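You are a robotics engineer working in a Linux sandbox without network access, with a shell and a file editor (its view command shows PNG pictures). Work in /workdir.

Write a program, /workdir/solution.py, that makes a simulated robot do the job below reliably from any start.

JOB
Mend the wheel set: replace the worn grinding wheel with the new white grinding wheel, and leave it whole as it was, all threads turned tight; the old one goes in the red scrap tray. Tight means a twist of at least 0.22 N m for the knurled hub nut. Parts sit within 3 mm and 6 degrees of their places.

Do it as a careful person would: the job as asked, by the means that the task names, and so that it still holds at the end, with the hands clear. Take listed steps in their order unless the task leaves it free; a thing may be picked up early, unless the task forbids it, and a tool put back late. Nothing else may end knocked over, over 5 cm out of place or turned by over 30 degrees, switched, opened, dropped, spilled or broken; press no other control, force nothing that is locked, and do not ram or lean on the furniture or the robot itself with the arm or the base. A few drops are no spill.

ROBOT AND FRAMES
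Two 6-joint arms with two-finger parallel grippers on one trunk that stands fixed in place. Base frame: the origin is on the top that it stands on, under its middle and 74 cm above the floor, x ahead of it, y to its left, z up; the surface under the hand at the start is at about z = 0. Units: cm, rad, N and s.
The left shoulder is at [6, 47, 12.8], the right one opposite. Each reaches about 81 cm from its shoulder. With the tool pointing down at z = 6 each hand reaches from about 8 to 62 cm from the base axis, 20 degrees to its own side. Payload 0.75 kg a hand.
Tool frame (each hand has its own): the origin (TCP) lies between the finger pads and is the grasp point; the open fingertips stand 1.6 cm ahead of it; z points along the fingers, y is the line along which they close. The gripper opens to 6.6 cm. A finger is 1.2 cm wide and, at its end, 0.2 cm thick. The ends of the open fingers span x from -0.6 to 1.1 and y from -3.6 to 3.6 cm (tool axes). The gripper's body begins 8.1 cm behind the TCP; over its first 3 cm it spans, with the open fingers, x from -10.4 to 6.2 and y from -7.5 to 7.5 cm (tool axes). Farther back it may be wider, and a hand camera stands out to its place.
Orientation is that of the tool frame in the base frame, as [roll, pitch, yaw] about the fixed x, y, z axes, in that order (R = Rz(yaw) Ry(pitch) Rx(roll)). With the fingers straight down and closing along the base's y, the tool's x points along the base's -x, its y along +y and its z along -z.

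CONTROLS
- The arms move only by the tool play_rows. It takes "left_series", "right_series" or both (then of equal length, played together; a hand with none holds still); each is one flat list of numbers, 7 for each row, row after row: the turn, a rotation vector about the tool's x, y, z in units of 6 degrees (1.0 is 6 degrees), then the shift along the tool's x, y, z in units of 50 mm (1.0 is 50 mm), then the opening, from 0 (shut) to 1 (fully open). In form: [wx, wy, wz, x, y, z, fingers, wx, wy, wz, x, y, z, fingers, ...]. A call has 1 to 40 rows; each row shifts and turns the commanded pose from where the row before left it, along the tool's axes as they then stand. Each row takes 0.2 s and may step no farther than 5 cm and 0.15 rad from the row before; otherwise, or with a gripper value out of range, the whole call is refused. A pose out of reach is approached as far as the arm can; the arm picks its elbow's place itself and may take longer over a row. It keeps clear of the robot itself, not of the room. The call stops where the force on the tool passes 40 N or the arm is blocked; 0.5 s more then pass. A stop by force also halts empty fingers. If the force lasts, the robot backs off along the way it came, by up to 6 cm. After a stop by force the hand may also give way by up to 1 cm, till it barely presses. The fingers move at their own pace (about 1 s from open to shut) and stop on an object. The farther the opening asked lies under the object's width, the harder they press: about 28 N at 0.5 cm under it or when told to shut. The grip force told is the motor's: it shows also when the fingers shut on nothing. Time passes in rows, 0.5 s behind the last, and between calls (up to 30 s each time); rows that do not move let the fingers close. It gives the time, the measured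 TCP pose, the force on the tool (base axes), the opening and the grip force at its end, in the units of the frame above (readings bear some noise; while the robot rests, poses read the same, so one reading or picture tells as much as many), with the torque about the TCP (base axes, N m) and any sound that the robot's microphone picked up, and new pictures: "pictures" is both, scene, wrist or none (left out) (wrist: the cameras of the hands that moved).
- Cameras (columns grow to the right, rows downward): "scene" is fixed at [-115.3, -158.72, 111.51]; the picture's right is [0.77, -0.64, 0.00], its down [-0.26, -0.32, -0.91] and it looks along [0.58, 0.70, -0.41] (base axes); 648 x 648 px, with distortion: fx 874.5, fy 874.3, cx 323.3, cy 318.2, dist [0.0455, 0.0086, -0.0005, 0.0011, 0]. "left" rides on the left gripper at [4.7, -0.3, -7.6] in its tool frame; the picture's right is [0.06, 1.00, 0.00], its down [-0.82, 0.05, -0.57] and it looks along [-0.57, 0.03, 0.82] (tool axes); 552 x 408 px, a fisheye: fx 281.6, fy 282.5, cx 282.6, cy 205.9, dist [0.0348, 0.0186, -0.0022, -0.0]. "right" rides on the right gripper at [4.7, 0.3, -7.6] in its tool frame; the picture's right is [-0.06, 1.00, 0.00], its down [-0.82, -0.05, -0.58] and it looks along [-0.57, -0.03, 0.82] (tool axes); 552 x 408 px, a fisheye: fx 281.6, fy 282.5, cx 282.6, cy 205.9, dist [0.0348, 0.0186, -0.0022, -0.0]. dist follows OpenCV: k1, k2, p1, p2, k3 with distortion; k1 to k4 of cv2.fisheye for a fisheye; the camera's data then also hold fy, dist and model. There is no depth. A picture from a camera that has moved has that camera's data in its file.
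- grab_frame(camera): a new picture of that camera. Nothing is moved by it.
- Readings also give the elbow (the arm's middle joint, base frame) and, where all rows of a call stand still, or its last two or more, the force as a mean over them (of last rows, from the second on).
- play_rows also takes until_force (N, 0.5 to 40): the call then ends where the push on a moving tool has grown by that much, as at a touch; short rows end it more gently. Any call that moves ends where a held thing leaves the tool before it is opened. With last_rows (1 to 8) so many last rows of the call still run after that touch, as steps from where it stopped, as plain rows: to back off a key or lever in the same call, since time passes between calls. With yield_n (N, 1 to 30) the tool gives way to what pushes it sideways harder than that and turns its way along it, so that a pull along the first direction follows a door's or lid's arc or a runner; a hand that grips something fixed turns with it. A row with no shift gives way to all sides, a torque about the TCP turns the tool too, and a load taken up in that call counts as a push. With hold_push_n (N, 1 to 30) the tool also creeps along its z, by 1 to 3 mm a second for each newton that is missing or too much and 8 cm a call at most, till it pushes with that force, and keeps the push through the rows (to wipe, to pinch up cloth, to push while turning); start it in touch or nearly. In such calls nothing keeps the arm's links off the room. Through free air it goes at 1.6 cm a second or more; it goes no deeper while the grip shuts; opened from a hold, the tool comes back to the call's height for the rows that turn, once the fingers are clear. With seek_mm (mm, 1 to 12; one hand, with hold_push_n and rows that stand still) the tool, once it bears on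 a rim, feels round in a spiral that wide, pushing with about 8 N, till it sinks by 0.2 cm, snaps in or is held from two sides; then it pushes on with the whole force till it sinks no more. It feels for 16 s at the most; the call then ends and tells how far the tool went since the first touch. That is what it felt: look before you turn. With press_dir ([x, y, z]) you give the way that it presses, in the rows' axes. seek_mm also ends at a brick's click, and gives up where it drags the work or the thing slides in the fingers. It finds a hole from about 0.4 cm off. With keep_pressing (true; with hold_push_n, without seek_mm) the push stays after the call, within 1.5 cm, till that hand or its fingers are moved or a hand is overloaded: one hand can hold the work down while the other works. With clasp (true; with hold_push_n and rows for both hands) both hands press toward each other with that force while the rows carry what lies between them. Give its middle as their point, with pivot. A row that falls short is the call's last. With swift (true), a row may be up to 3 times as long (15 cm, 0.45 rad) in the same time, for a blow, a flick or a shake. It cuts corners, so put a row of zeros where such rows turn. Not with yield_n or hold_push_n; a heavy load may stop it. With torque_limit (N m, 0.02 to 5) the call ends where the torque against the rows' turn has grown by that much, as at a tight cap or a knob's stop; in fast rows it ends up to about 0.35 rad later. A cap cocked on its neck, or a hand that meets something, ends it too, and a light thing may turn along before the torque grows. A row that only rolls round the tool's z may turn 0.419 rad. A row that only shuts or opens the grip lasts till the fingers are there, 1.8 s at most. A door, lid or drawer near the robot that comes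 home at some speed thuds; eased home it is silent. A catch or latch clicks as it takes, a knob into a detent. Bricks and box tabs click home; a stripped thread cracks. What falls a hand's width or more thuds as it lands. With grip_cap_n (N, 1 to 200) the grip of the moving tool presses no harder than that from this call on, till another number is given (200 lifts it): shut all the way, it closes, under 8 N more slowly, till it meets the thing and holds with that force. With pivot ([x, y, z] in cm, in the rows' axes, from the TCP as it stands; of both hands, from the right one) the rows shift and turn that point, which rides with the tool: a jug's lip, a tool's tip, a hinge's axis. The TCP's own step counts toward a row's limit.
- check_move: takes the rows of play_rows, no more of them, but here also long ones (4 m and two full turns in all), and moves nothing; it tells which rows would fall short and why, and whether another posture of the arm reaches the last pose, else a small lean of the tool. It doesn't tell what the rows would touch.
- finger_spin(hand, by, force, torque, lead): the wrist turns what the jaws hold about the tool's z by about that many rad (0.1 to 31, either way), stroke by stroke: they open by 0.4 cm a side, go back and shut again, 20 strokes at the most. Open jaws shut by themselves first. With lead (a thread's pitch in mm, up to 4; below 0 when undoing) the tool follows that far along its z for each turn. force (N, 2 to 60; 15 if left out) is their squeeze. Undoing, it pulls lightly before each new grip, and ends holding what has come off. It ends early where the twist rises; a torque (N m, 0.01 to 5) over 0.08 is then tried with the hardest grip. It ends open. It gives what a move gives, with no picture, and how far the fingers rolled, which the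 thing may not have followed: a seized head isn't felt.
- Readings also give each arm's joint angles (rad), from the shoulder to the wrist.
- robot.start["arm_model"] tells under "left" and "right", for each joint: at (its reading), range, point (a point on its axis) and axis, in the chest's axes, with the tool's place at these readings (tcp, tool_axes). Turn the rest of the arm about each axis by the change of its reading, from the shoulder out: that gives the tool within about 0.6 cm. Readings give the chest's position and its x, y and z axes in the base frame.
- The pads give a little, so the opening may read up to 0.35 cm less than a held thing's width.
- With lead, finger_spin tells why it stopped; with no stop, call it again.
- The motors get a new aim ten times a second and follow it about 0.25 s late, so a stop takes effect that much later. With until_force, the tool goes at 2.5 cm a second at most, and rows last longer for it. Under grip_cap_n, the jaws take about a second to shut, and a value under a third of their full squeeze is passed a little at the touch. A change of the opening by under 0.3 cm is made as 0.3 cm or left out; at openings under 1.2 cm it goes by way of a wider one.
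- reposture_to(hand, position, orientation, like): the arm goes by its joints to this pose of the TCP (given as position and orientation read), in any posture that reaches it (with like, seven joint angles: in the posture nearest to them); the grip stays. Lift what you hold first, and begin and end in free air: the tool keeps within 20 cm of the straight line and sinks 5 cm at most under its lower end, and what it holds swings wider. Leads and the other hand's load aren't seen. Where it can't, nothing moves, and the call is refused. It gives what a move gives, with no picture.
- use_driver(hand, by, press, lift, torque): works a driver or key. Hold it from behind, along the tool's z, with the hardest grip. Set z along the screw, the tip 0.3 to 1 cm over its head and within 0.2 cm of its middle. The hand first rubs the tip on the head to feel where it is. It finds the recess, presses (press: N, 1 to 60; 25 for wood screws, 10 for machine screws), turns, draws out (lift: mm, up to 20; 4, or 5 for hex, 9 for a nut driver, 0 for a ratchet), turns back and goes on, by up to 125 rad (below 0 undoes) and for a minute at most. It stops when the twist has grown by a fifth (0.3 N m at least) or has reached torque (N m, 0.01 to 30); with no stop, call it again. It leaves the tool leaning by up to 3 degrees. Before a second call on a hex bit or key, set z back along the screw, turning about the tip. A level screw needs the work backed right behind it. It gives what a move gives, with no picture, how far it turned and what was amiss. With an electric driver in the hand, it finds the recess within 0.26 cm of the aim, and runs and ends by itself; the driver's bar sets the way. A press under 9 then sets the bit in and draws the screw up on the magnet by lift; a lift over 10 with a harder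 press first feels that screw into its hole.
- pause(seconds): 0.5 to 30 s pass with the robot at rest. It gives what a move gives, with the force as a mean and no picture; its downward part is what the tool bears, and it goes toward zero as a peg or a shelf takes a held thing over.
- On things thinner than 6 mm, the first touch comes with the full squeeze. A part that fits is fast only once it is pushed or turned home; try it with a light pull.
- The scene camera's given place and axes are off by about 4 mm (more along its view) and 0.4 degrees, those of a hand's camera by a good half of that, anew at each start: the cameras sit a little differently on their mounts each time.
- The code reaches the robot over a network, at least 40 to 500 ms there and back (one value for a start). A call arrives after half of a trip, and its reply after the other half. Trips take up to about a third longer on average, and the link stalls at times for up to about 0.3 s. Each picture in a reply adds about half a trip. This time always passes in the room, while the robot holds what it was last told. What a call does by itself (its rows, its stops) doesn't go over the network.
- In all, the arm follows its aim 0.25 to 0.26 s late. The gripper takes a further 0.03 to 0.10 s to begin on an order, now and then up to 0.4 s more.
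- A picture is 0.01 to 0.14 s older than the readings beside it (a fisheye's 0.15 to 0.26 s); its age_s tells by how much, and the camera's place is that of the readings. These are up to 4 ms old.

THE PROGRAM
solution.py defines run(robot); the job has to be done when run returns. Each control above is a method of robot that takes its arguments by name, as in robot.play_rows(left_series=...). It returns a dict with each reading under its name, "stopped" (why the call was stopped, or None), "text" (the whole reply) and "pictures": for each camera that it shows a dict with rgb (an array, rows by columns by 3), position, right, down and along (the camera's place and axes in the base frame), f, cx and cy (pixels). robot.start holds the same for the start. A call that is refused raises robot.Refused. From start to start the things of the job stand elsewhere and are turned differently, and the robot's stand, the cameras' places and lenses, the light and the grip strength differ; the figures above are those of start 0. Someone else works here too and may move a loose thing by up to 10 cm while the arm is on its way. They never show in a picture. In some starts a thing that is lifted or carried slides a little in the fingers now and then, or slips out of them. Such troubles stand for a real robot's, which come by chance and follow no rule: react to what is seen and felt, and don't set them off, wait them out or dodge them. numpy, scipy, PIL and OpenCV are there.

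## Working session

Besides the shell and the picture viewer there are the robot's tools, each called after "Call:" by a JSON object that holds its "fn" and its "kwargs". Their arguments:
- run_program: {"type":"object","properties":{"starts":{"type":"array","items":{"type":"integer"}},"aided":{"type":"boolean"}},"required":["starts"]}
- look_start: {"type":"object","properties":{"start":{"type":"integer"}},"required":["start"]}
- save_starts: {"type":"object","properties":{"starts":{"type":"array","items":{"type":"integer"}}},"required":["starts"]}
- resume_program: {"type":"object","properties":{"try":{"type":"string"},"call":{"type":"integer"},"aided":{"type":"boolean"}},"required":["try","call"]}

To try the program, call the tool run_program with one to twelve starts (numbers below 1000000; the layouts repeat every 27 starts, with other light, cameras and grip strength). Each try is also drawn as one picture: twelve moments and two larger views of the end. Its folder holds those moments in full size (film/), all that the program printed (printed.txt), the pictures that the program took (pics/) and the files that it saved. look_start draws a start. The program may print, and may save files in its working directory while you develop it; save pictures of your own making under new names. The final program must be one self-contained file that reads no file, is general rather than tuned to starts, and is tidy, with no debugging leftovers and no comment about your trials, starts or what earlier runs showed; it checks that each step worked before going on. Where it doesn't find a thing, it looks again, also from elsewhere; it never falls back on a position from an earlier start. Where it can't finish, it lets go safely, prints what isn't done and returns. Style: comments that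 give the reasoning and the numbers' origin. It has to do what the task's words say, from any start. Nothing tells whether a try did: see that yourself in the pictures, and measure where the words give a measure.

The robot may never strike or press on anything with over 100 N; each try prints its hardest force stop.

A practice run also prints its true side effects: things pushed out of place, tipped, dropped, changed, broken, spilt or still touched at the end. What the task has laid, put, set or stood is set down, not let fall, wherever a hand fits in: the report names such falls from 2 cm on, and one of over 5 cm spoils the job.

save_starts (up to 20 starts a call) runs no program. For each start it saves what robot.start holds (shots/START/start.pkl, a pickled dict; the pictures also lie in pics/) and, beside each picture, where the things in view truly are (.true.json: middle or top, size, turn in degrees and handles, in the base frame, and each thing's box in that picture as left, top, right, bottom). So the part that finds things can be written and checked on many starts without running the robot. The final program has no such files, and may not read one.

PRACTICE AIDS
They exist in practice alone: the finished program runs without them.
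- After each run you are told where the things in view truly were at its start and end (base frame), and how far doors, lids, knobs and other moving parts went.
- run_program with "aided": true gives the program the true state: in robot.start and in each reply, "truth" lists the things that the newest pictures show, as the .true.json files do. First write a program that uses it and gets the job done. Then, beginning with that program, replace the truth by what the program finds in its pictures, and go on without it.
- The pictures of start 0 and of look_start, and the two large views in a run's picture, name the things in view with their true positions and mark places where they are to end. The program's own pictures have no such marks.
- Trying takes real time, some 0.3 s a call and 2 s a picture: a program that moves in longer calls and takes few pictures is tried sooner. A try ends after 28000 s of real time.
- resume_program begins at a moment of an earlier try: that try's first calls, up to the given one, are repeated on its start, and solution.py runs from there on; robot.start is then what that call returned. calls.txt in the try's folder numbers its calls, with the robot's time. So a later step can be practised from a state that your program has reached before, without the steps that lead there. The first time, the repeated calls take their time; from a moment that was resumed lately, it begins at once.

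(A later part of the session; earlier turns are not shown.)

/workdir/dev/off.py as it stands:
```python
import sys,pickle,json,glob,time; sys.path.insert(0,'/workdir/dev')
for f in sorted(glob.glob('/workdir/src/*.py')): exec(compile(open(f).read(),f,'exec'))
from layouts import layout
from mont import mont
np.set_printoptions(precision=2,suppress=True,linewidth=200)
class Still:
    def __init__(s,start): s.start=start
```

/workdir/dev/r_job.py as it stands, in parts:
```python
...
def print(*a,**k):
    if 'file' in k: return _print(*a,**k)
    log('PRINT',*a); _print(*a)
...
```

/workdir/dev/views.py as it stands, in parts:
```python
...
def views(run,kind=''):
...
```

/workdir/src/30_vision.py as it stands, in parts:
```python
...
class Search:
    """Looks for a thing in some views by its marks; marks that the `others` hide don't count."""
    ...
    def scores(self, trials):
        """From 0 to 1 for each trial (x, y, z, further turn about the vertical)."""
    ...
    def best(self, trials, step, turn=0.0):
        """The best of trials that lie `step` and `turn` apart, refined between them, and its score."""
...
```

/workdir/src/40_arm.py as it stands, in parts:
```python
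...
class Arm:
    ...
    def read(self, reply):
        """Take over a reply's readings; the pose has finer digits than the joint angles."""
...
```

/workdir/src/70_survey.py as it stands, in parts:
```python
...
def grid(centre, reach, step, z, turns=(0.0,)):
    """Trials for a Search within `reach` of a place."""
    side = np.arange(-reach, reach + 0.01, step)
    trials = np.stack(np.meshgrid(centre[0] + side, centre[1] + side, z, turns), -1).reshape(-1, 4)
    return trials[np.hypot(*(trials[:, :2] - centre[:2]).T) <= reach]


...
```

```bash
cd /workdir; ls runs | sed 's/_.*//' | sort | uniq -c | tail -14; grep -H "PRINT Trying\|STOPPED\|CRASH" runs/02[4-9]_*/log.txt runs/03*_*/log.txt | cut -c1-170
```

```text
      1 019
      1 020
      1 021
      1 022
      2 023
      2 024
      4 025
      1 026
      4 027
      4 028
      6 029
      1 030
     12 031
     12 032
runs/027_start1/log.txt:#99 234s CRASH Traceback (most recent call last):
runs/027_start19/log.txt:#59 143s PRINT Trying again, since the fingers did not get round the nut.
runs/027_start19/log.txt:#60 143s CRASH Traceback (most recent call last):
runs/027_start6/log.txt:#97 196s CRASH Traceback (most recent call last):
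runs/027_start9/log.txt:#100 212s CRASH Traceback (most recent call last):
runs/028_start1/log.txt:#96 229s PRINT Trying again, since the left arm cannot reach a pose.
runs/028_start1/log.txt:#169 359s PRINT Trying again, since the right hand met something.
runs/028_start1/log.txt:#332 698s PRINT Trying again, since the pink wheel does not show in the fingers.
runs/028_start1/log.txt:#341 716s PRINT Trying again, since the pink wheel does not show in the fingers.
runs/028_start1/log.txt:#352 744s PRINT Trying again, since the pink wheel does not show in the fingers.
runs/028_start1/log.txt:#361 768s PRINT Trying again, since the pink wheel does not show in the fingers.
runs/028_start1/log.txt:#398 841s PRINT Trying again, since the flange is not in the fingers.
runs/028_start1/log.txt:#416 871s PRINT Trying again, since the fingers did not get round the flange.
runs/028_start1/log.txt:#461 954s PRINT Trying again, since the fingers did not get round the collar.
runs/028_start1/log.txt:#478 983s PRINT Trying again, since the fingers did not get round the collar.
runs/028_start1/log.txt:#495 1014s PRINT Trying again, since the fingers did not get round the collar.
runs/028_start1/log.txt:#512 1045s PRINT Trying again, since the fingers did not get round the collar.
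runs/028_start1/log.txt:#529 1076s PRINT Trying again, since the fingers did not get round the collar.
runs/028_start1/log.txt:#546 1106s PRINT Trying again, since the fingers did not get round the collar.
runs/028_start1/log.txt:#564 1138s PRINT Trying again, since the fingers did not get round the collar.
runs/028_start1/log.txt:#581 1169s PRINT Trying again, since the fingers did not get round the collar.
runs/028_start1/log.txt:#589 1180s STOPPED the collar could not be brought to its place Traceback (most recent call last):
runs/028_start19/log.txt:#156 333s PRINT Trying again, since the robot will not let its hand carry the pink wheel that way.
runs/028_start19/log.txt:#235 499s PRINT Trying again, since the white wheel does not show in the fingers.
runs/028_start19/log.txt:#258 558s PRINT Trying again, since the left arm was stopped: stopped (left hand): the force on the tool passed its limit at 40 N (the readings a
runs/028_start19/log.txt:#323 691s PRINT Trying again, since the pink wheel does not show in the fingers.
runs/028_start19/log.txt:#332 710s PRINT Trying again, since the pink wheel does not show in the fingers.
runs/028_start19/log.txt:#342 735s PRINT Trying again, since the pink wheel does not show in the fingers.
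runs/028_start19/log.txt:#352 757s PRINT Trying again, since the pink wheel does not show in the fingers.
runs/028_start19/log.txt:#360 775s PRINT Trying again, since the pink wheel does not show in the fingers.
runs/028_start19/log.txt:#367 790s PRINT Trying again, since the pink wheel does not show in the fingers.
runs/028_start19/log.txt:#375 808s PRINT Trying again, since the pink wheel does not show in the fingers.
runs/028_start19/log.txt:#375 808s STOPPED the pink wheel could not be brought to its place Traceback (most recent call last):
runs/028_start6/log.txt:#225 416s PRINT Trying again, since the robot will not let its hand go to the white wheel that way.
runs/028_start6/log.txt:#252 464s PRINT Trying again, since the white wheel does not show in the fingers.
runs/028_start6/log.txt:#261 478s PRINT Trying again, since the white wheel does not show in the fingers.
runs/028_start6/log.txt:#272 497s PRINT Trying again, since the white wheel does not show in the fingers.
runs/028_start6/log.txt:#282 513s PRINT Trying again, since the white wheel does not show in the fingers.
runs/028_start6/log.txt:#291 526s PRINT Trying again, since the white wheel does not show in the fingers.
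runs/028_start6/log.txt:#312 561s PRINT Trying again, since the white wheel does not show in the fingers.
runs/028_start6/log.txt:#320 574s PRINT Trying again, since the white wheel does not show in the fingers.
runs/028_start6/log.txt:#320 574s STOPPED the white wheel could not be brought to its place Traceback (most recent call last):
runs/028_start9/log.txt:#259 491s PRINT Trying again, since the white wheel does not show in the fingers.
runs/028_start9/log.txt:#268 506s PRINT Trying again, since the white wheel does not show in the fingers.
runs/028_start9/log.txt:#278 526s PRINT Trying again, since the white wheel does not show in the fingers.
runs/028_start9/log.txt:#346 660s PRINT Trying again, since the pink wheel does not show in the fingers.
runs/028_start9/log.txt:#354 675s PRINT Trying again, since the pink wheel does not show in the fingers.
runs/028_start9/log.txt:#417 789s PRINT Trying again, since the fingers did not get round the collar.
runs/028_start9/log.txt:#437 820s PRINT Trying again, since the collar is not in the fingers.
runs/028_start9/log.txt:#481 891s PRINT Trying again, since the fingers did not get round the nut.
runs/028_start9/log.txt:#498 916s PRINT Trying again, since the fingers did not get round the nut.
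runs/028_start9/log.txt:#515 941s PRINT Trying again, since the fingers did not get round the nut.
runs/028_start9/log.txt:#532 966s PRINT Trying again, since the fingers did not get round the nut.
runs/028_start9/log.txt:#549 991s PRINT Trying again, since the fingers did not get round the nut.
runs/028_start9/log.txt:#566 1016s PRINT Trying again, since the fingers did not get round the nut.
runs/028_start9/log.txt:#583 1041s PRINT Trying again, since the fingers did not get round the nut.
runs/028_start9/log.txt:#599 1065s PRINT Trying again, since the fingers did not get round the nut.
runs/028_start9/log.txt:#607 1073s STOPPED the nut could not be brought to its place Traceback (most recent call last):
runs/029_start1/log.txt:#256 539s PRINT Trying again, since no way was found to move the spacer.
runs/029_start1/log.txt:#265 554s PRINT Trying again, since no way was found to move the spacer.
runs/029_start1/log.txt:#273 565s PRINT Trying again, since no way was found to move the spacer.
runs/029_start1/log.txt:#281 577s PRINT Trying again, since no way was found to move the spacer.
runs/029_start1/log.txt:#289 588s PRINT Trying again, since no way was found to move the spacer.
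runs/029_start1/log.txt:#297 600s PRINT Trying again, since no way was found to move the spacer.
runs/029_start1/log.txt:#305 612s PRINT Trying again, since no way was found to move the spacer.
runs/029_start1/log.txt:#313 623s PRINT Trying again, since no way was found to move the spacer.
runs/029_start1/log.txt:#321 635s PRINT Trying again, since no way was found to move the spacer.
runs/029_start1/log.txt:#329 646s PRINT Trying again, since no way was found to move the spacer.
runs/029_start1/log.txt:#337 658s PRINT Trying again, since no way was found to move the spacer.
runs/029_start1/log.txt:#345 670s STOPPED the spacer could not be brought to its place Traceback (most recent call last):
runs/029_start15/log.txt:#182 299s PRINT Trying again, since the pink wheel is not in the fingers.
runs/029_start15/log.txt:#224 362s PRINT Trying again, since the pink wheel is not in the fingers.
runs/029_start15/log.txt:#291 524s STOPPED the pink wheel is lost Traceback (most recent call last):
runs/029_start19/log.txt:#179 381s PRINT Trying again, since the rest is not where it was.
runs/029_start19/log.txt:#196 417s PRINT Trying again, since no way was found to move the spacer.
runs/029_start26/log.txt:#182 316s PRINT Trying again, since the pink wheel is not in the fingers.
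runs/029_start26/log.txt:#243 489s STOPPED the pink wheel is lost Traceback (most recent call last):
runs/029_start6/log.txt:#224 399s PRINT Trying again, since the robot will not let its hand go to the white wheel that way.
runs/031_start2/log.txt:#232 423s PRINT Trying again, since the robot will not let its hand go to the white wheel that way.
runs/031_start3/log.txt:#293 502s PRINT Trying again, since the pink wheel is not where it was.
runs/031_start5/log.txt:#51 83s STOPPED too few views of the wheel set to calibrate the arms Traceback (most recent call last):
runs/031_start7/log.txt:#246 414s PRINT Trying again, since the tray does not stay in its place.
runs/031_start8/log.txt:#234 420s PRINT Trying again, since the white wheel is not where it was.
runs/031_start8/log.txt:#248 443s PRINT Trying again, since the white wheel is not where it was.
runs/032_start11/log.txt:#193 320s PRINT Trying again, since the spacer is not in the fingers.
runs/032_start12/log.txt:#199 297s PRINT Trying again, since the pink wheel does not show in the fingers.
runs/032_start12/log.txt:#336 520s PRINT Trying again, since the pink wheel is not where it was.
runs/032_start13/log.txt:#105 200s PRINT Trying again, since the nut is not in the fingers.
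runs/032_start22/log.txt:#197 360s PRINT Trying again, since the spacer is not in the fingers.
runs/032_start22/log.txt:#243 445s PRINT Trying again, since the spacer did not come up.
runs/032_start22/log.txt:#262 475s PRINT Trying again, since no way was found to move the spacer.
runs/032_start5/log.txt:#173 286s PRINT Trying again, since the pink wheel does not show in the fingers.
```

```bash
cd /workdir; grep -H " grip .*wheel" runs/03*_*/log.txt | sed 's/.*start//; s/log.txt://' | awk '{print}' | cut -c1-150 | head -120
```

```text
0/#171 285s   grip [-0.05  0.58  5.77] [  0.09 -57.29   0.56] pink wheel [19.86 28.66 14.59] err [0.17 0.08 0.12] tilt 14.1/14 true [19.3, 28.5, 15.1]
0/#218 361s   grip [ 0.05 -0.6   5.68] [-0.31 57.29  0.86] worn wheel [ 23.1  -22.7   13.64] err [-0.19 -0.01  0.21] tilt 28.3/28 true [23.3, -22.7, 1
0/#247 416s   grip [ 0.04 -0.54  6.48] [ 0.13 57.29  0.71] white wheel [18.6  -3.33 18.55] err [0.01 0.   0.1 ] tilt 0.8/1 true [18.3, -3.3, 19.1] sla
0/#308 526s   grip [0.06 0.62 6.5 ] [ -0.01 -57.3    0.29] pink wheel [18.19 -3.43 18.44] err [-0.01 -0.09  0.09] tilt 0.1/0 true [17.9, -3.3, 19.0] s
1/#171 340s   grip [ 0.08 -0.67  5.81] [-0.32 57.29  0.89] pink wheel [ 11.34 -28.6   14.35] err [ 0.02 -0.09 -0.02] tilt 14.7/15 true [11.1, -28.6, 1
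1/#222 438s   grip [0.13 0.6  5.42] [ -2.07 -57.26   0.53] worn wheel [22.57 23.5  13.93] err [-0.17 -0.22  0.3 ] tilt 28.4/28 true [22.9, 23.7, 14.2]
1/#250 497s   grip [-0.05 -0.62  6.4 ] [-0.14 57.3   0.25] white wheel [12.08  3.24 18.73] err [-0.1  -0.06  0.08] tilt 0.6/1 true [12.1, 3.1, 19.3] s
1/#312 624s   grip [ 0.01 -0.64  6.5 ] [-0.04 57.29  0.62] pink wheel [11.8   3.46 18.28] err [-0.09 -0.03  0.03] tilt 0.7/1 true [11.8, 3.3, 18.9] sl
10/#174 353s   grip [-0.21  0.56  6.27] [  0.34 -57.29   0.8 ] pink wheel [27.88 17.98 14.43] err [ 0.05 -0.01  0.06] tilt 14.3/14 true [28.3, 18.1, 1
10/#221 448s   grip [-0.08  0.69  5.82] [ -1.5  -57.27   0.83] worn wheel [ 15.73 -21.62  13.51] err [ 0.02 -0.07  0.08] tilt 28.4/28 true [15.9, -21.
10/#248 508s   grip [-0.53 -0.47  6.79] [-0.45 57.29  0.56] white wheel [11.92  1.27 18.42] err [-0.04  0.03  0.07] tilt 0.9/1 true [12.4, 1.5, 19.0] 
10/#308 641s   grip [-0.03  0.53  6.47] [  0.42 -57.29   0.22] pink wheel [12.38  1.5  18.4 ] err [ 0.03 -0.03  0.05] tilt 0.3/0 true [12.8, 1.8, 19.0
15/#171 262s   grip [0.03 0.47 5.86] [ -0.04 -57.29   0.31] pink wheel [28.73 18.62 14.68] err [0.07 0.02 0.11] tilt 14.0/14 true [28.2, 18.5, 15.2] s
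15/#218 333s   grip [-0.14 -0.51  5.76] [ 1.08 57.28  0.47] worn wheel [  6.03 -22.58  13.74] err [0.11 0.08 0.41] tilt 27.8/28 true [5.2, -22.4, 13.9
15/#246 378s   grip [ 0.04 -0.5   6.45] [-0.2  57.29  0.53] white wheel [13.68  1.64 18.45] err [-0.02 -0.01  0.1 ] tilt 0.5/1 true [13.2, 1.7, 19.0] 
15/#308 481s   grip [0.01 0.57 6.53] [  0.08 -57.29   0.69] pink wheel [13.41  1.66 18.57] err [ 0.   -0.09  0.02] tilt 0.4/0 true [12.9, 1.8, 19.2] s
19/#167 339s   grip [0.01 0.61 5.7 ] [ -0.11 -57.29   0.6 ] pink wheel [ -3.07 -13.69  14.43] err [-0.06 -0.    0.06] tilt 14.1/14 true [-3.2, -13.6, 
19/#220 451s   grip [0.02 0.59 5.66] [  0.76 -57.29   0.44] worn wheel [ 9.42 23.73 13.58] err [0.08 0.11 0.15] tilt 28.2/28 true [8.8, 23.4, 14.0] sl
19/#248 507s   grip [0.   0.61 6.34] [ -0.43 -57.29   0.75] white wheel [12.05  3.   18.43] err [-0.05 -0.04 -0.02] tilt 0.5/0 true [11.8, 3.0, 19.1] 
19/#352 719s   grip [ 0.04 -0.63  6.34] [ 0.1  57.29  0.47] pink wheel [12.44  3.11 18.28] err [-0.04 -0.03  0.03] tilt 0.5/0 true [12.2, 3.1, 18.9] s
2/#167 307s   grip [ 0.04 -0.56  5.78] [ 0.01 57.29  0.49] pink wheel [33.8 23.6 14.7] err [ 0.06 -0.06  0.03] tilt 14.2/14 true [33.3, 23.6, 15.3] sl
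2/#218 400s   grip [ 0.3  -0.69  5.75] [ 1.08 57.29 -0.2 ] worn wheel [ 16.92 -25.31  13.68] err [-0.24 -0.03  0.15] tilt 27.6/28 true [16.7, -24.9, 1
2/#260 471s   grip [0.09 0.57 6.42] [ -0.3  -57.29   0.66] white wheel [18.44  6.8  18.4 ] err [-0.03  0.08  0.05] tilt 0.9/1 true [18.1, 6.8, 19.0] s
2/#318 585s   grip [0.15 0.62 6.55] [ -0.19 -57.29   0.56] pink wheel [18.24  6.8  18.53] err [-0.04  0.09 -0.02] tilt 0.3/0 true [17.9, 6.8, 19.2] sl
26/#176 287s   grip [-0.1   0.58  5.82] [  0.01 -57.29   0.72] pink wheel [28.75 18.57 14.81] err [ 0.13 -0.15  0.04] tilt 14.2/14 true [28.2, 18.6, 1
26/#224 367s   grip [ 0.08 -0.61  5.79] [ 1.4  57.28  0.37] worn wheel [ 21.44 -19.2   13.63] err [-0.03  0.04  0.2 ] tilt 27.9/28 true [21.0, -18.9, 
26/#251 415s   grip [-0.1  -0.57  6.46] [-0.1  57.29  0.45] white wheel [13.43  1.75 18.53] err [ 0.07 -0.02  0.08] tilt 0.5/0 true [12.9, 1.8, 19.1] 
26/#310 518s   grip [-0.15  0.65  6.38] [  0.04 -57.29   0.54] pink wheel [13.52  1.67 18.34] err [ 0.06  0.01 -0.01] tilt 0.2/0 true [13.0, 1.7, 19.0
3/#170 287s   grip [-0.21  0.7   5.76] [  0.39 -57.29   0.4 ] pink wheel [ -2.59 -13.72  14.48] err [ 0.04 -0.24 -0.09] tilt 14.0/14 true [-2.9, -13.4
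3/#218 367s   grip [ 0.17 -0.65  5.88] [-0.07 57.3  -0.14] worn wheel [19.86 22.1  13.61] err [0.03 0.06 0.18] tilt 27.4/28 true [20.0, 22.1, 14.0] sl
3/#248 419s   grip [ 0.13 -0.52  6.43] [-0.3  57.29  0.6 ] white wheel [12.03  3.36 18.61] err [ 0.   -0.01  0.16] tilt 0.6/1 true [11.9, 3.4, 19.1] s
3/#321 546s   grip [-0.03  0.54  6.41] [  0.27 -57.29   0.2 ] pink wheel [12.14  3.13 18.52] err [ 0.02 -0.04  0.07] tilt 0.2/0 true [12.0, 3.2, 19.1]
4/#172 266s   grip [-0.11 -0.62  5.75] [-0.07 57.29  0.94] pink wheel [28.35 18.62 14.56] err [ 0.04 -0.07  0.09] tilt 14.5/14 true [28.1, 18.7, 15.1]
4/#220 339s   grip [-0.06 -0.66  5.89] [-0.12 57.29  0.32] worn wheel [ 21.56 -25.18  13.7 ] err [-0.15 -0.15  0.17] tilt 27.9/28 true [21.8, -24.9, 1
4/#249 389s   grip [-0.02 -0.61  6.35] [-0.13 57.29  0.63] white wheel [13.39  1.72 18.44] err [-0.02 -0.01  0.09] tilt 0.6/1 true [13.2, 1.9, 19.0] s
4/#310 491s   grip [-0.2   0.68  6.43] [  0.12 -57.29   0.58] pink wheel [13.16  1.63 18.54] err [-0.06 -0.   -0.01] tilt 0.4/0 true [13.0, 1.8, 19.2]
7/#167 283s   grip [ 0.04 -0.57  5.65] [-0.05 57.29  0.53] pink wheel [33.53 24.01 14.73] err [0.06 0.01 0.06] tilt 14.4/14 true [33.2, 23.7, 15.3] sl
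7/#217 368s   grip [-0.14 -0.65  5.81] [ 1.41 57.28 -0.58] worn wheel [ 17.61 -26.17  13.78] err [-0.09  0.06  0.16] tilt 26.9/28 true [17.4, -26.1, 1
7/#226 381s   grip [-0.11 -0.75  5.85] [ 1.18 57.28 -0.42] worn wheel [ 19.35 -26.    13.69] err [-0.    0.03  0.07] tilt 27.0/28 true [19.1, -25.9, 1
7/#236 398s   grip [-0.05 -0.59  5.68] [-0.98 57.29 -0.06] worn wheel [ 17.62 -26.31  13.79] err [-0.15 -0.07  0.27] tilt 27.6/28 true [17.5, -26.1, 1
7/#246 414s   grip [-0.16 -0.56  5.94] [ 1.37 57.26 -1.37] worn wheel [ 19.39 -26.15  13.77] err [0.03 0.18 0.25] tilt 26.1/28 true [19.1, -26.2, 14.1
7/#255 429s   grip [-0.26 -0.62  5.75] [-0.19 57.29  0.45] worn wheel [ 18.03 -25.87  13.7 ] err [0.04 0.11 0.17] tilt 27.8/28 true [17.6, -25.9, 14.1
7/#284 480s   grip [0.07 0.62 6.43] [ -0.03 -57.29   0.65] white wheel [18.22  7.1  18.68] err [0.02 0.04 0.13] tilt 0.4/0 true [18.0, 6.9, 19.2] slac
7/#348 592s   grip [0.02 0.61 6.45] [ -0.03 -57.29   1.01] pink wheel [18.06  7.12 18.47] err [-0.04  0.06  0.02] tilt 0.6/0 true [17.9, 6.9, 19.1] sl
8/#172 308s   grip [ 0.03 -0.58  5.74] [ 0.16 57.29  0.45] pink wheel [33.37 23.79 14.49] err [0.07 0.07 0.12] tilt 14.0/14 true [33.1, 23.6, 15.0] sl
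8/#222 398s   grip [-0.07 -0.63  5.71] [ 1.96 57.26  0.2 ] worn wheel [ 18.95 -18.97  13.66] err [-0.01 -0.02  0.14] tilt 27.6/28 true [18.6, -18.7, 1
8/#277 494s   grip [0.12 0.62 6.42] [ -0.14 -57.29   0.56] white wheel [18.29  6.79 18.58] err [0.03 0.02 0.13] tilt 0.5/1 true [18.1, 6.8, 19.1] slac
8/#335 608s   grip [0.04 0.59 6.48] [  0.13 -57.29   0.3 ] pink wheel [17.94  6.93 18.46] err [-0.02  0.06  0.01] tilt 0.4/0 true [17.8, 6.9, 19.1] sl
11/#172 284s   grip [-0.08  0.58  5.86] [  0.2  -57.29   0.51] pink wheel [33.07 24.16 14.7 ] err [-0.16  0.21  0.13] tilt 14.0/14 true [33.3, 23.6, 1
11/#244 395s   grip [-0.15 -0.57  5.75] [ 2.61 57.24 -0.14] worn wheel [ 17.53 -22.43  13.66] err [0.3  0.07 0.24] tilt 27.4/28 true [17.2, -22.4, 14.
11/#271 442s   grip [ 0.07 -0.58  6.39] [-0.07 57.29  0.52] white wheel [18.36  7.29 18.61] err [-0.01 -0.01  0.06] tilt 0.3/0 true [18.4, 7.1, 19.2] 
11/#332 549s   grip [0.01 0.61 6.33] [ -0.03 -57.29   0.6 ] pink wheel [17.86  7.08 18.51] err [-0.01  0.08 -0.04] tilt 0.7/0 true [17.9, 6.8, 19.2] s
12/#207 309s   grip [-0.16  0.57  5.77] [  0.37 -57.29   0.65] pink wheel [32.56 23.85 14.64] err [-0.02  0.12  0.07] tilt 14.2/14 true [33.3, 23.5, 1
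12/#259 392s   grip [-0.02 -0.6   5.75] [ 1.66 57.24 -1.92] worn wheel [ 23.71 -20.44  13.85] err [0.12 0.03 0.14] tilt 25.5/27 true [24.3, -20.3, 14.
12/#289 442s   grip [0.12 0.6  6.52] [  0.31 -57.29   0.54] white wheel [17.08  6.92 18.38] err [-0.02  0.02  0.13] tilt 0.5/1 true [17.9, 6.8, 18.9] 
12/#369 573s   grip [-0.2  -0.63  6.4 ] [-0.37 57.29  0.29] pink wheel [16.94  6.9  18.46] err [-0.06  0.    0.01] tilt 0.3/0 true [17.8, 6.8, 19.1] s
13/#234 394s   grip [-0.06  0.54  5.88] [  0.2  -57.29   0.42] pink wheel [28.47 18.57 14.27] err [ 0.13  0.02 -0.  ] tilt 14.6/14 true [28.1, 18.6, 1
13/#281 473s   grip [ 0.08 -0.81  5.75] [ 0.75 57.29 -0.51] worn wheel [ 11.63 -24.21  13.52] err [-0.11 -0.05  0.1 ] tilt 27.0/28 true [11.3, -23.7, 
13/#309 524s   grip [ 0.08 -0.59  6.38] [-0.06 57.29  0.41] white wheel [13.7   1.86 18.75] err [0.02 0.07 0.1 ] tilt 0.0/0 true [13.4, 2.0, 19.3] sla
13/#369 634s   grip [-0.01  0.59  6.47] [  0.15 -57.29   0.72] pink wheel [12.95  1.67 18.24] err [ 0.07 -0.03  0.09] tilt 0.9/1 true [12.6, 1.9, 18.8
14/#167 308s   grip [ 0.05 -0.6   5.7 ] [-0.47 57.29  0.6 ] pink wheel [33.33 24.08 14.65] err [-0.07  0.18  0.08] tilt 14.4/14 true [33.4, 23.7, 15.2
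14/#215 397s   grip [-0.04 -0.63  5.76] [ 0.86 57.29  0.27] worn wheel [ 21.28 -27.06  13.68] err [0.21 0.02 0.26] tilt 28.1/28 true [21.1, -26.8, 14.
14/#242 450s   grip [-0.1  -0.59  6.32] [-0.4  57.29  0.6 ] white wheel [17.86  6.97 18.51] err [-0.01  0.03  0.16] tilt 0.5/1 true [17.9, 6.9, 19.0] 
14/#301 567s   grip [-0.06 -0.58  6.32] [-0.46 57.29  0.52] pink wheel [17.72  6.98 18.6 ] err [-0.06 -0.05  0.05] tilt 0.6/1 true [17.8, 7.0, 19.2] s
16/#172 281s   grip [-0.13  0.57  5.78] [  0.12 -57.29   0.31] pink wheel [33.15 23.72 14.59] err [-0.1   0.19  0.12] tilt 14.1/14 true [33.4, 23.5, 1
16/#224 366s   grip [ 0.02 -0.6   5.77] [ 0.24 57.29  0.21] worn wheel [ 23.25 -28.72  13.76] err [ 0.19 -0.    0.24] tilt 27.8/28 true [23.2, -28.3, 
16/#254 414s   grip [-0.05 -0.6   6.25] [ 0.22 57.29  0.37] white wheel [17.97  6.71 18.41] err [-0.02 -0.07  0.16] tilt 0.2/0 true [18.1, 6.9, 18.9] 
16/#317 520s   grip [-0.06  0.64  6.49] [ -0.42 -57.29   0.66] pink wheel [17.74  6.66 18.46] err [-0.05 -0.03  0.01] tilt 0.9/1 true [17.9, 6.8, 19.1
17/#179 321s   grip [0.08 0.62 5.72] [ -0.2  -57.3    0.18] pink wheel [ 10.66 -28.61  14.41] err [ 0.18 -0.1   0.04] tilt 13.9/14 true [10.8, -28.5, 
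17/#226 405s   grip [ 0.08 -0.64  5.77] [ 0.35 57.29  0.53] worn wheel [22.34 22.38 13.54] err [-0.09  0.07  0.21] tilt 28.1/28 true [22.9, 22.3, 13.9
17/#257 462s   grip [ 0.2  -0.59  6.2 ] [ 0.14 57.29  0.6 ] white wheel [11.57  3.01 18.75] err [-0.06  0.    0.1 ] tilt 0.2/0 true [11.8, 3.0, 19.3] 
17/#324 584s   grip [ 0.05 -0.63  6.26] [ 0.26 57.29  0.43] pink wheel [11.8   3.04 18.03] err [-0.04 -0.06  0.08] tilt 0.8/1 true [12.0, 3.1, 18.6] s
18/#178 281s   grip [-0.03 -0.57  5.89] [-0.12 57.29  0.61] pink wheel [28.8  18.76 14.54] err [ 0.07 -0.01  0.07] tilt 14.2/14 true [28.1, 18.6, 15.1
18/#231 362s   grip [-0.19 -0.67  5.8 ] [ 0.09 57.28  1.34] worn wheel [ 22.86 -24.    13.6 ] err [-0.05 -0.06  0.17] tilt 28.9/29 true [22.6, -24.0, 
18/#261 414s   grip [0.03 0.55 6.38] [  0.11 -57.29   0.49] white wheel [14.03  2.04 18.35] err [ 0.   -0.08  0.1 ] tilt 0.4/0 true [13.4, 2.1, 18.9] 
18/#319 518s   grip [-0.19  0.53  6.51] [  0.3  -57.29   0.24] pink wheel [13.56  1.84 18.49] err [0.03 0.02 0.04] tilt 0.1/0 true [12.9, 1.8, 19.1] s
20/#168 271s   grip [0.03 0.55 5.74] [ -0.03 -57.29   0.39] pink wheel [33.3  24.13 14.75] err [-0.1   0.15  0.08] tilt 13.9/14 true [33.2, 23.6, 15.3
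20/#216 351s   grip [-0.08 -0.72  5.71] [ 0.79 57.29 -0.07] worn wheel [ 14.6  -18.44  13.58] err [ 0.37 -0.04  0.16] tilt 27.5/28 true [13.9, -18.4, 
20/#243 397s   grip [-0.01  0.58  6.39] [ -0.09 -57.29   0.58] white wheel [18.12  7.16 18.43] err [-0.02  0.02  0.08] tilt 0.6/0 true [18.0, 6.9, 19.
20/#302 499s   grip [0.06 0.62 6.36] [ -0.06 -57.29   0.3 ] pink wheel [17.99  7.19 18.58] err [-0.05  0.05  0.03] tilt 0.3/0 true [17.9, 6.9, 19.2] s
21/#178 336s   grip [0.22 0.63 5.71] [ -0.3  -57.29   0.38] pink wheel [ 10.61 -28.71  14.32] err [ 0.07 -0.11 -0.05] tilt 14.6/15 true [10.7, -28.6, 
21/#225 425s   grip [ 0.03 -0.6   5.56] [-0.28 57.29  0.76] worn wheel [19.9  26.4  13.66] err [-0.19  0.01  0.33] tilt 28.0/28 true [20.4, 26.4, 13.9
21/#254 484s   grip [-0.02 -0.69  6.32] [-0.33 57.29  0.68] white wheel [12.15  3.23 18.52] err [-0.04 -0.08 -0.03] tilt 0.6/1 true [12.2, 3.3, 19.2] 
21/#315 610s   grip [-0.04  0.75  7.2 ] [  0.03 -57.29   0.57] pink wheel [12.51  3.94 18.37] err [-0.09 -0.07 -0.08] tilt 0.5/1 true [12.6, 4.0, 19.1
22/#175 320s   grip [-0.23  0.67  5.85] [  0.19 -57.29   0.55] pink wheel [ -2.19 -13.74  14.53] err [ 0.07 -0.26  0.06] tilt 13.7/14 true [-2.8, -13.
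22/#320 582s   grip [0.06 0.73 5.92] [  0.57 -57.29   0.83] worn wheel [10.96 23.05 13.41] err [-0.23  0.08  0.08] tilt 28.8/29 true [10.5, 22.9, 13.9
22/#351 639s   grip [-0.05  0.61  6.36] [ -0.28 -57.29   0.91] white wheel [12.07  3.1  18.97] err [-0.02 -0.04  0.12] tilt 0.7/1 true [11.7, 3.1, 19.
22/#412 757s   grip [-0.09  0.71  6.23] [ -0.47 -57.29   0.63] pink wheel [12.15  2.99 18.29] err [-0.04  0.05  0.04] tilt 0.5/1 true [11.8, 2.9, 18.9
23/#195 338s   grip [-0.13  0.57  5.74] [  0.27 -57.29   0.8 ] pink wheel [28.09 19.07 14.35] err [-0.01  0.06 -0.02] tilt 14.8/15 true [28.1, 18.6, 1
23/#249 429s   grip [-0.06 -0.72  5.69] [ 0.54 57.29  0.46] worn wheel [ 14.16 -21.84  13.69] err [-0.04 -0.01  0.06] tilt 28.3/29 true [13.9, -21.9, 
23/#276 479s   grip [ 0.1  -0.64  6.45] [-0.29 57.29  0.69] white wheel [13.51  2.06 18.57] err [0.06 0.1  0.12] tilt 0.6/1 true [13.4, 1.7, 19.1] sla
23/#337 595s   grip [-0.1   0.63  6.5 ] [  0.5  -57.29   0.39] pink wheel [12.98  2.02 18.22] err [ 0.03  0.06 -0.03] tilt 0.4/0 true [12.9, 1.7, 18.9
5/#182 299s   grip [-0.08  0.58  5.86] [ -0.   -57.29   0.76] pink wheel [33.03 23.74 14.65] err [0.02 0.11 0.08] tilt 14.5/15 true [33.1, 23.5, 15.2]
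5/#232 384s   grip [-0.15 -0.66  5.69] [ 0.88 57.29  0.55] worn wheel [ 11.69 -17.7   13.69] err [ 0.34 -0.04  0.17] tilt 28.0/28 true [11.3, -17.4, 1
5/#259 431s   grip [-0.13 -0.66  6.4 ] [ 0.41 57.29  0.86] white wheel [17.81  6.89 18.33] err [ 0.05 -0.09  0.08] tilt 0.9/1 true [17.9, 7.0, 18.9] s
5/#319 539s   grip [-0.13 -0.68  6.42] [ 0.08 57.29  0.68] pink wheel [17.64  6.87 18.38] err [-0.02 -0.01  0.03] tilt 0.4/0 true [17.8, 6.9, 19.0] sl
```

```bash
cd /workdir; ls runs/032_start12 | head -70; cat dev/views.py; cat dev/ld.py; grep -h "search .* wheel 1 \|search rest 1\|search tray 1" runs/032_*/log.txt | awk '{n=$4; if(n=="rest"||n=="tray") print n, $NF; else print $4, $NF}' | sort -k1,1 -k2,2n | awk '{a[$1]=a[$1]" "$2} END{for(k in a) print k, a[k]}'
```

```text
calls.txt
film
film.png
log.txt
pics
printed.txt
rec.pkl
s02.pkl
s03.pkl
s04.pkl
s05.pkl
s06.pkl
s07.pkl
s08.pkl
s09.pkl
s10.pkl
s11.pkl
s12.pkl
s13.pkl
solution.py
v01.pkl
v01_gripnut.jpg
v02.pkl
v02_refindnut.jpg
v03.pkl
v03_gripcollar.jpg
v04.pkl
v04_refindcollar.jpg
v05.pkl
v05_gripflange.jpg
v06.pkl
v06_refindflange.jpg
v07.pkl
v07_grippinkwheel.jpg
v08.pkl
v08_refindrest.jpg
v09.pkl
v09_refindpinkwheel.jpg
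v10.pkl
v10_gripspacer.jpg
v11.pkl
v11_refindspacer.jpg
v12.pkl
v12_gripwornwheel.jpg
v13.pkl
v13_refindtray.jpg
v14.pkl
v14_refindwornwheel.jpg
v15.pkl
v15_refindwhitewheel.jpg
v16.pkl
v16_gripwhitewheel.jpg
v17.pkl
v17_refindwhitewheel.jpg
v18.pkl
v18_refindspacer.jpg
v19.pkl
v19_gripspacer.jpg
v20.pkl
v20_refindspacer.jpg
v21.pkl
v21_refindpinkwheel.jpg
v22.pkl
v22_refindpinkwheel.jpg
v23.pkl
v23_refindpinkwheel.jpg
v24.pkl
v24_refindpinkwheel.jpg
v25.pkl
v25_refindpinkwheel.jpg
exec(open('/workdir/dev/off.py').read())
import os,types,traceback
NAMES={'pink grinding wheel':'pink wheel','white grinding wheel':'white wheel','worn grinding wheel':'worn wheel','steel flange':'flange','brass thrust collar':'collar','knurled hub nut':'nut','green wheel spacer':'spacer','wheel rest':'rest','red scrap tray':'tray','leaflet':'leaflet'}
def load(path,robot=None):
    class U(pickle.Unpickler):
        def find_class(s,m,n): return globals()[n] if n in globals() and isinstance(globals()[n],type) and not m.startswith(('numpy','scipy')) else super().find_class(m,n)
        def persistent_load(s,i): return robot
    return U(open(path,'rb')).load()
def views(run,kind=''):
    (job,shift),_=load(sorted(glob.glob(run+'/s??.pkl'))[0])
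    for f in sorted(glob.glob(run+'/v*_%s*.jpg'%kind)):
        pic,q,side,gap,things,truth=pickle.load(open(f.split('_'+f.split('_')[-1])[0]+'.pkl','rb'))
        arm=[a for a in job.arms if a.side==side][0]; arm.q=q; arm.gap=gap
        T=[Thing(n,p,R) for n,p,R in things]; tag=f.split('_')[-1][:-4]
        th=[t for t in T if tag.endswith(t.name.replace(' ',''))][0]; job.room.things=T; job.hub=[t for t in T if t.name=='hub'][0]
        for t in T:
            if t is not job.hub and np.linalg.norm((t.p-job.hub.p)[:2])<0.6 and t.p[2]<16: t.on=job.hub
            for r in T:
                if t.is_wheel and r.name=='rest' and np.linalg.norm((t.p-r.p)[:2])<1.5 and t.p[2]<4: t.on=r
        ts=[t for t in truth if NAMES.get(t['name'])==th.name]
        true=min([np.array(t['centre'])+shift for t in ts],key=lambda c:np.linalg.norm(c-th.p))-th.R[:,2]*(th.height/2 if th.name!='rest' else 2.3) if ts else None
        yield f,job,View(pic,arm),th,true
import sys,glob,pickle
src=''.join(open(f).read() for f in sorted(glob.glob('/workdir/src/*.py')))
exec(compile(src,'src','exec'))
_d=open('/workdir/dev/dbg.py').read().replace("threading.Thread(target=_watch,daemon=True).start()","")
exec(_d)
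def log(*a): print(*a)
def recs(run):
    return pickle.load(open(f'/workdir/runs/{run}/rec.pkl','rb'))
rest  0.52 0.53 0.54 0.55 0.56 0.56 0.57 0.57 0.57 0.58 0.6 0.68 0.73 0.75 0.78 0.78 0.79 0.79 0.8 0.8 0.81 0.81 0.83 0.83 0.83 0.83 0.84 0.84 0.84 0.84 0.84 0.84 0.85 0.85 0.86 0.86 0.86 0.86 0.86 0.86 0.86 0.87 0.87 0.87 0.88 0.88 0.88 0.88
white  0.65 0.79 0.8 0.81 0.84 0.86 0.88 0.88 0.89 0.89 0.9 0.9 0.91 0.91 0.91 0.91 0.92 0.92 0.92 0.93 0.93 0.93 0.94 0.94
pink  0.56 0.57 0.58 0.61 0.65 0.7 0.7 0.73 0.74 0.75 0.76 0.78 0.79 0.79 0.79 0.8 0.81 0.81 0.85 0.86 0.86 0.87 0.88 0.88 0.88 0.88 0.89 0.89 0.89 0.9 0.9 0.9 0.9 0.91 0.91 0.92 0.93 0.93 0.93 0.94 0.94 0.94 0.94 0.95 0.95 0.95 0.95 0.95 0.96 0.97 0.97
worn  0.89 0.9 0.91 0.91 0.91 0.92 0.94 0.94 0.95 0.97 0.97 0.97
tray  0.75 0.78 0.81 0.84 0.84 0.87 0.88 0.88 0.88 0.88 0.89 0.94 0.97 0.98 0.98 0.98 0.98 0.98 0.98 0.98 0.98 0.99 0.99 0.99
```

```bash
cd /workdir; export OMP_NUM_THREADS=1 OPENBLAS_NUM_THREADS=1; cat > dev/t_low.py <<'E'
exec(open('/workdir/dev/views.py').read())
out=[]
for run in sorted(glob.glob('/workdir/runs/03[12]_*')):
    if not glob.glob(run+'/s??.pkl'): continue
    for f,job,v,th,true in views(run,'refind'):
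        if true is None: continue
        th.p=np.r_[true[:2],th.p[2]]
        others=[t for t in job.room.things if t is not th and t is not th.on and t.on is not th]
        S=Search([v],th,others); parts=[]
        for m in list(S.marks):
            S.marks=[m]; parts.append(S.scores(np.r_[th.p,0])[0])
        sc=np.prod(parts)**(1/len(parts))
        out.append((sc,f.split('runs/')[1],np.round(parts,2)))
out.sort(key=lambda o:o[0])
for o in out[:40]: print('%.2f'%o[0],*o[1:])
print(len(out))
E
time python3 dev/t_low.py
```

```text
0.00 031_start10/v08_refindrest.jpg [0. 0. 0.]
0.00 031_start10/v14_refindwornwheel.jpg [0.   0.37 0.   0.  ]
0.00 031_start15/v08_refindrest.jpg [0. 0. 0.]
0.00 031_start2/v14_refindwornwheel.jpg [0.29 0.   0.12 0.  ]
0.00 031_start26/v08_refindrest.jpg [0. 0. 0.]
0.00 031_start26/v14_refindwornwheel.jpg [0.25 0.5  0.   0.25]
0.00 031_start4/v08_refindrest.jpg [0.   0.03 0.59]
0.00 031_start4/v14_refindwornwheel.jpg [0.11 0.12 0.25 0.  ]
0.00 031_start7/v08_refindrest.jpg [0. 0. 0.]
0.00 031_start8/v08_refindrest.jpg [0. 0. 0.]
0.00 031_start8/v14_refindwornwheel.jpg [0.   0.12 0.   0.  ]
0.00 032_start13/v10_refindrest.jpg [0. 0. 0.]
0.00 032_start13/v16_refindwornwheel.jpg [0.24 0.12 0.12 0.  ]
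0.00 032_start14/v08_refindrest.jpg [0. 0. 0.]
0.00 032_start14/v14_refindwornwheel.jpg [0.16 0.5  0.   0.25]
0.00 032_start16/v14_refindwornwheel.jpg [0.   0.37 0.12 0.12]
0.00 032_start17/v08_refindrest.jpg [0. 0. 0.]
0.00 032_start18/v08_refindrest.jpg [0.   0.   0.44]
0.00 032_start18/v14_refindwornwheel.jpg [0.25 0.5  0.   0.25]
0.00 032_start20/v08_refindrest.jpg [0. 0. 0.]
0.00 032_start20/v14_refindwornwheel.jpg [0.12 0.25 0.   0.  ]
0.00 032_start21/v08_refindrest.jpg [0. 0. 0.]
0.00 032_start22/v08_refindrest.jpg [0. 0. 0.]
0.00 032_start22/v10_refindspacer.jpg [0. 0. 0.]
0.00 032_start22/v12_refindspacer.jpg [0. 0. 0.]
0.00 032_start23/v14_refindwornwheel.jpg [0.24 0.5  0.   0.25]
0.00 032_start5/v08_refindrest.jpg [0. 0. 0.]
0.00 032_start5/v14_refindwornwheel.jpg [0.12 0.25 0.   0.  ]
0.15 031_start15/v14_refindwornwheel.jpg [0.12 0.12 0.25 0.12]
0.17 031_start1/v08_refindrest.jpg [0.17 0.03 0.96]
0.19 031_start3/v08_refindrest.jpg [0.33 0.04 0.46]
0.20 031_start0/v14_refindwornwheel.jpg [0.05 0.25 0.5  0.25]
0.21 032_start23/v08_refindrest.jpg [0.2  0.06 0.69]
0.21 031_start19/v08_refindrest.jpg [0.09 0.12 0.88]
0.21 032_start11/v08_refindrest.jpg [0.16 0.09 0.64]
0.21 031_start2/v08_refindrest.jpg [0.19 0.06 0.86]
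0.21 031_start0/v08_refindrest.jpg [0.1  0.11 0.9 ]
0.24 032_start12/v08_refindrest.jpg [0.29 0.05 0.96]
0.24 032_start16/v08_refindrest.jpg [0.2  0.09 0.84]
0.25 032_start12/v14_refindwornwheel.jpg [0.35 0.12 0.37 0.23]
503
real	0m54.787s
user	0m51.324s
sys	0m2.890s
```

```bash
cd /workdir; export OMP_NUM_THREADS=1 OPENBLAS_NUM_THREADS=1; cat > dev/t_low.py <<'E'
exec(open('/workdir/dev/views.py').read())
out=[]
for run in sorted(sum([glob.glob('/workdir/runs/%s_*'%a) for a in sys.argv[1:]],[])):
    if not glob.glob(run+'/s??.pkl'): continue
    for f,job,v,th,true in views(run,'refind'):
        others=[t for t in job.room.things if t is not th and t is not th.on and t.on is not th]
        S=Search([v],th,others); parts=[]
        found,sc=S.best(grid(th.p,1.0,0.5,th.p[2]),0.5)
        for m in list(S.marks):
            S.marks=[m]; parts.append(S.scores(found)[0])
        out.append((sc,f.split('runs/')[1],np.round(parts,2),v.arm.gain))
out.sort(key=lambda o:o[0])
for o in out[:40]: print('%.2f'%o[0],*o[1:])
print(len(out))
E
time python3 dev/t_low.py 031 032
```

```text
0.00 031_start10/v08_refindrest.jpg [0. 0. 0.] [1.42 1.44 1.5 ]
0.00 031_start15/v08_refindrest.jpg [0. 0. 0.] [1.38 1.39 1.43]
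0.00 031_start26/v08_refindrest.jpg [0. 0. 0.] [1.54 1.59 1.59]
0.00 031_start7/v08_refindrest.jpg [0. 0. 0.] [1.37 1.41 1.44]
0.00 031_start8/v08_refindrest.jpg [0. 0. 0.] [1.3  1.36 1.42]
0.00 032_start13/v10_refindrest.jpg [0. 0. 0.] [1.35 1.47 1.54]
0.00 032_start14/v08_refindrest.jpg [0. 0. 0.] [1.34 1.47 1.6 ]
0.00 032_start17/v08_refindrest.jpg [0. 0. 0.] [1.36 1.39 1.43]
0.00 032_start18/v08_refindrest.jpg [0.   0.   0.23] [1.11 1.18 1.21]
0.00 032_start20/v08_refindrest.jpg [0. 0. 0.] [1.49 1.51 1.51]
0.00 032_start21/v08_refindrest.jpg [0. 0. 0.] [1.43 1.43 1.45]
0.00 032_start22/v08_refindrest.jpg [0. 0. 0.] [1.55 1.53 1.56]
0.00 032_start22/v12_refindspacer.jpg [0. 0. 0.] [1.31 1.35 1.33]
0.00 032_start5/v08_refindrest.jpg [0. 0. 0.] [1.08 1.26 1.4 ]
0.05 032_start22/v10_refindspacer.jpg [0.03 0.04 0.11] [1.42 1.49 1.49]
0.20 031_start8/v14_refindwornwheel.jpg [0.12 0.22 0.51 0.11] [1.08 1.19 1.31]
0.21 032_start5/v14_refindwornwheel.jpg [0.11 0.23 0.25 0.3 ] [0.86 0.93 0.98]
0.22 031_start2/v14_refindwornwheel.jpg [0.12 0.2  0.37 0.25] [1.27 1.36 1.53]
0.22 031_start10/v14_refindwornwheel.jpg [0.2  0.37 0.25 0.12] [1.34 1.39 1.51]
0.23 031_start3/v08_refindrest.jpg [0.26 0.07 0.59] [1.42 1.44 1.55]
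0.26 032_start20/v14_refindwornwheel.jpg [0.18 0.18 0.5  0.28] [1.08 1.18 1.25]
0.26 031_start15/v14_refindwornwheel.jpg [0.24 0.25 0.32 0.24] [1.12 1.15 1.25]
0.27 032_start11/v16_refindwornwheel.jpg [0.36 0.25 0.12 0.46] [1.3  1.31 1.34]
0.27 031_start26/v14_refindwornwheel.jpg [0.36 0.12 0.49 0.25] [1.15 1.22 1.28]
0.27 032_start16/v14_refindwornwheel.jpg [0.27 0.2  0.37 0.27] [1.11 1.15 1.19]
0.29 031_start0/v14_refindwornwheel.jpg [0.35 0.37 0.25 0.19] [1.15 1.23 1.29]
0.29 032_start12/v14_refindwornwheel.jpg [0.24 0.25 0.25 0.3 ] [0.92 0.95 1.01]
0.30 032_start14/v14_refindwornwheel.jpg [0.24 0.23 0.61 0.25] [0.98 1.05 1.14]
0.31 032_start23/v14_refindwornwheel.jpg [0.22 0.37 0.5  0.25] [1.11 1.19 1.32]
0.32 032_start18/v14_refindwornwheel.jpg [0.25 0.24 0.5  0.36] [1.1  1.16 1.23]
0.33 031_start4/v14_refindwornwheel.jpg [0.28 0.25 0.5  0.37] [0.97 1.04 1.14]
0.34 031_start19/v08_refindrest.jpg [0.25 0.18 0.87] [1.22 1.2  1.21]
0.35 032_start13/v16_refindwornwheel.jpg [0.25 0.25 0.62 0.37] [0.86 0.95 1.05]
0.37 032_start16/v08_refindrest.jpg [0.49 0.11 0.91] [1.18 1.14 1.14]
0.38 032_start12/v08_refindrest.jpg [0.25 0.23 0.93] [1.05 1.09 1.16]
0.43 031_start1/v08_refindrest.jpg [0.4  0.21 0.94] [1.58 1.58 1.59]
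0.43 031_start0/v08_refindrest.jpg [0.55 0.17 0.84] [1.21 1.22 1.24]
0.43 032_start12/v23_refindpinkwheel.jpg [0.43 0.14 0.66 0.91] [0.8  0.85 0.92]
0.44 031_start2/v08_refindrest.jpg [0.51 0.2  0.87] [1.3  1.35 1.5 ]
0.45 031_start4/v08_refindrest.jpg [0.47 0.22 0.86] [1.29 1.33 1.4 ]
503
real	0m55.504s
user	0m52.655s
sys	0m2.513s
```

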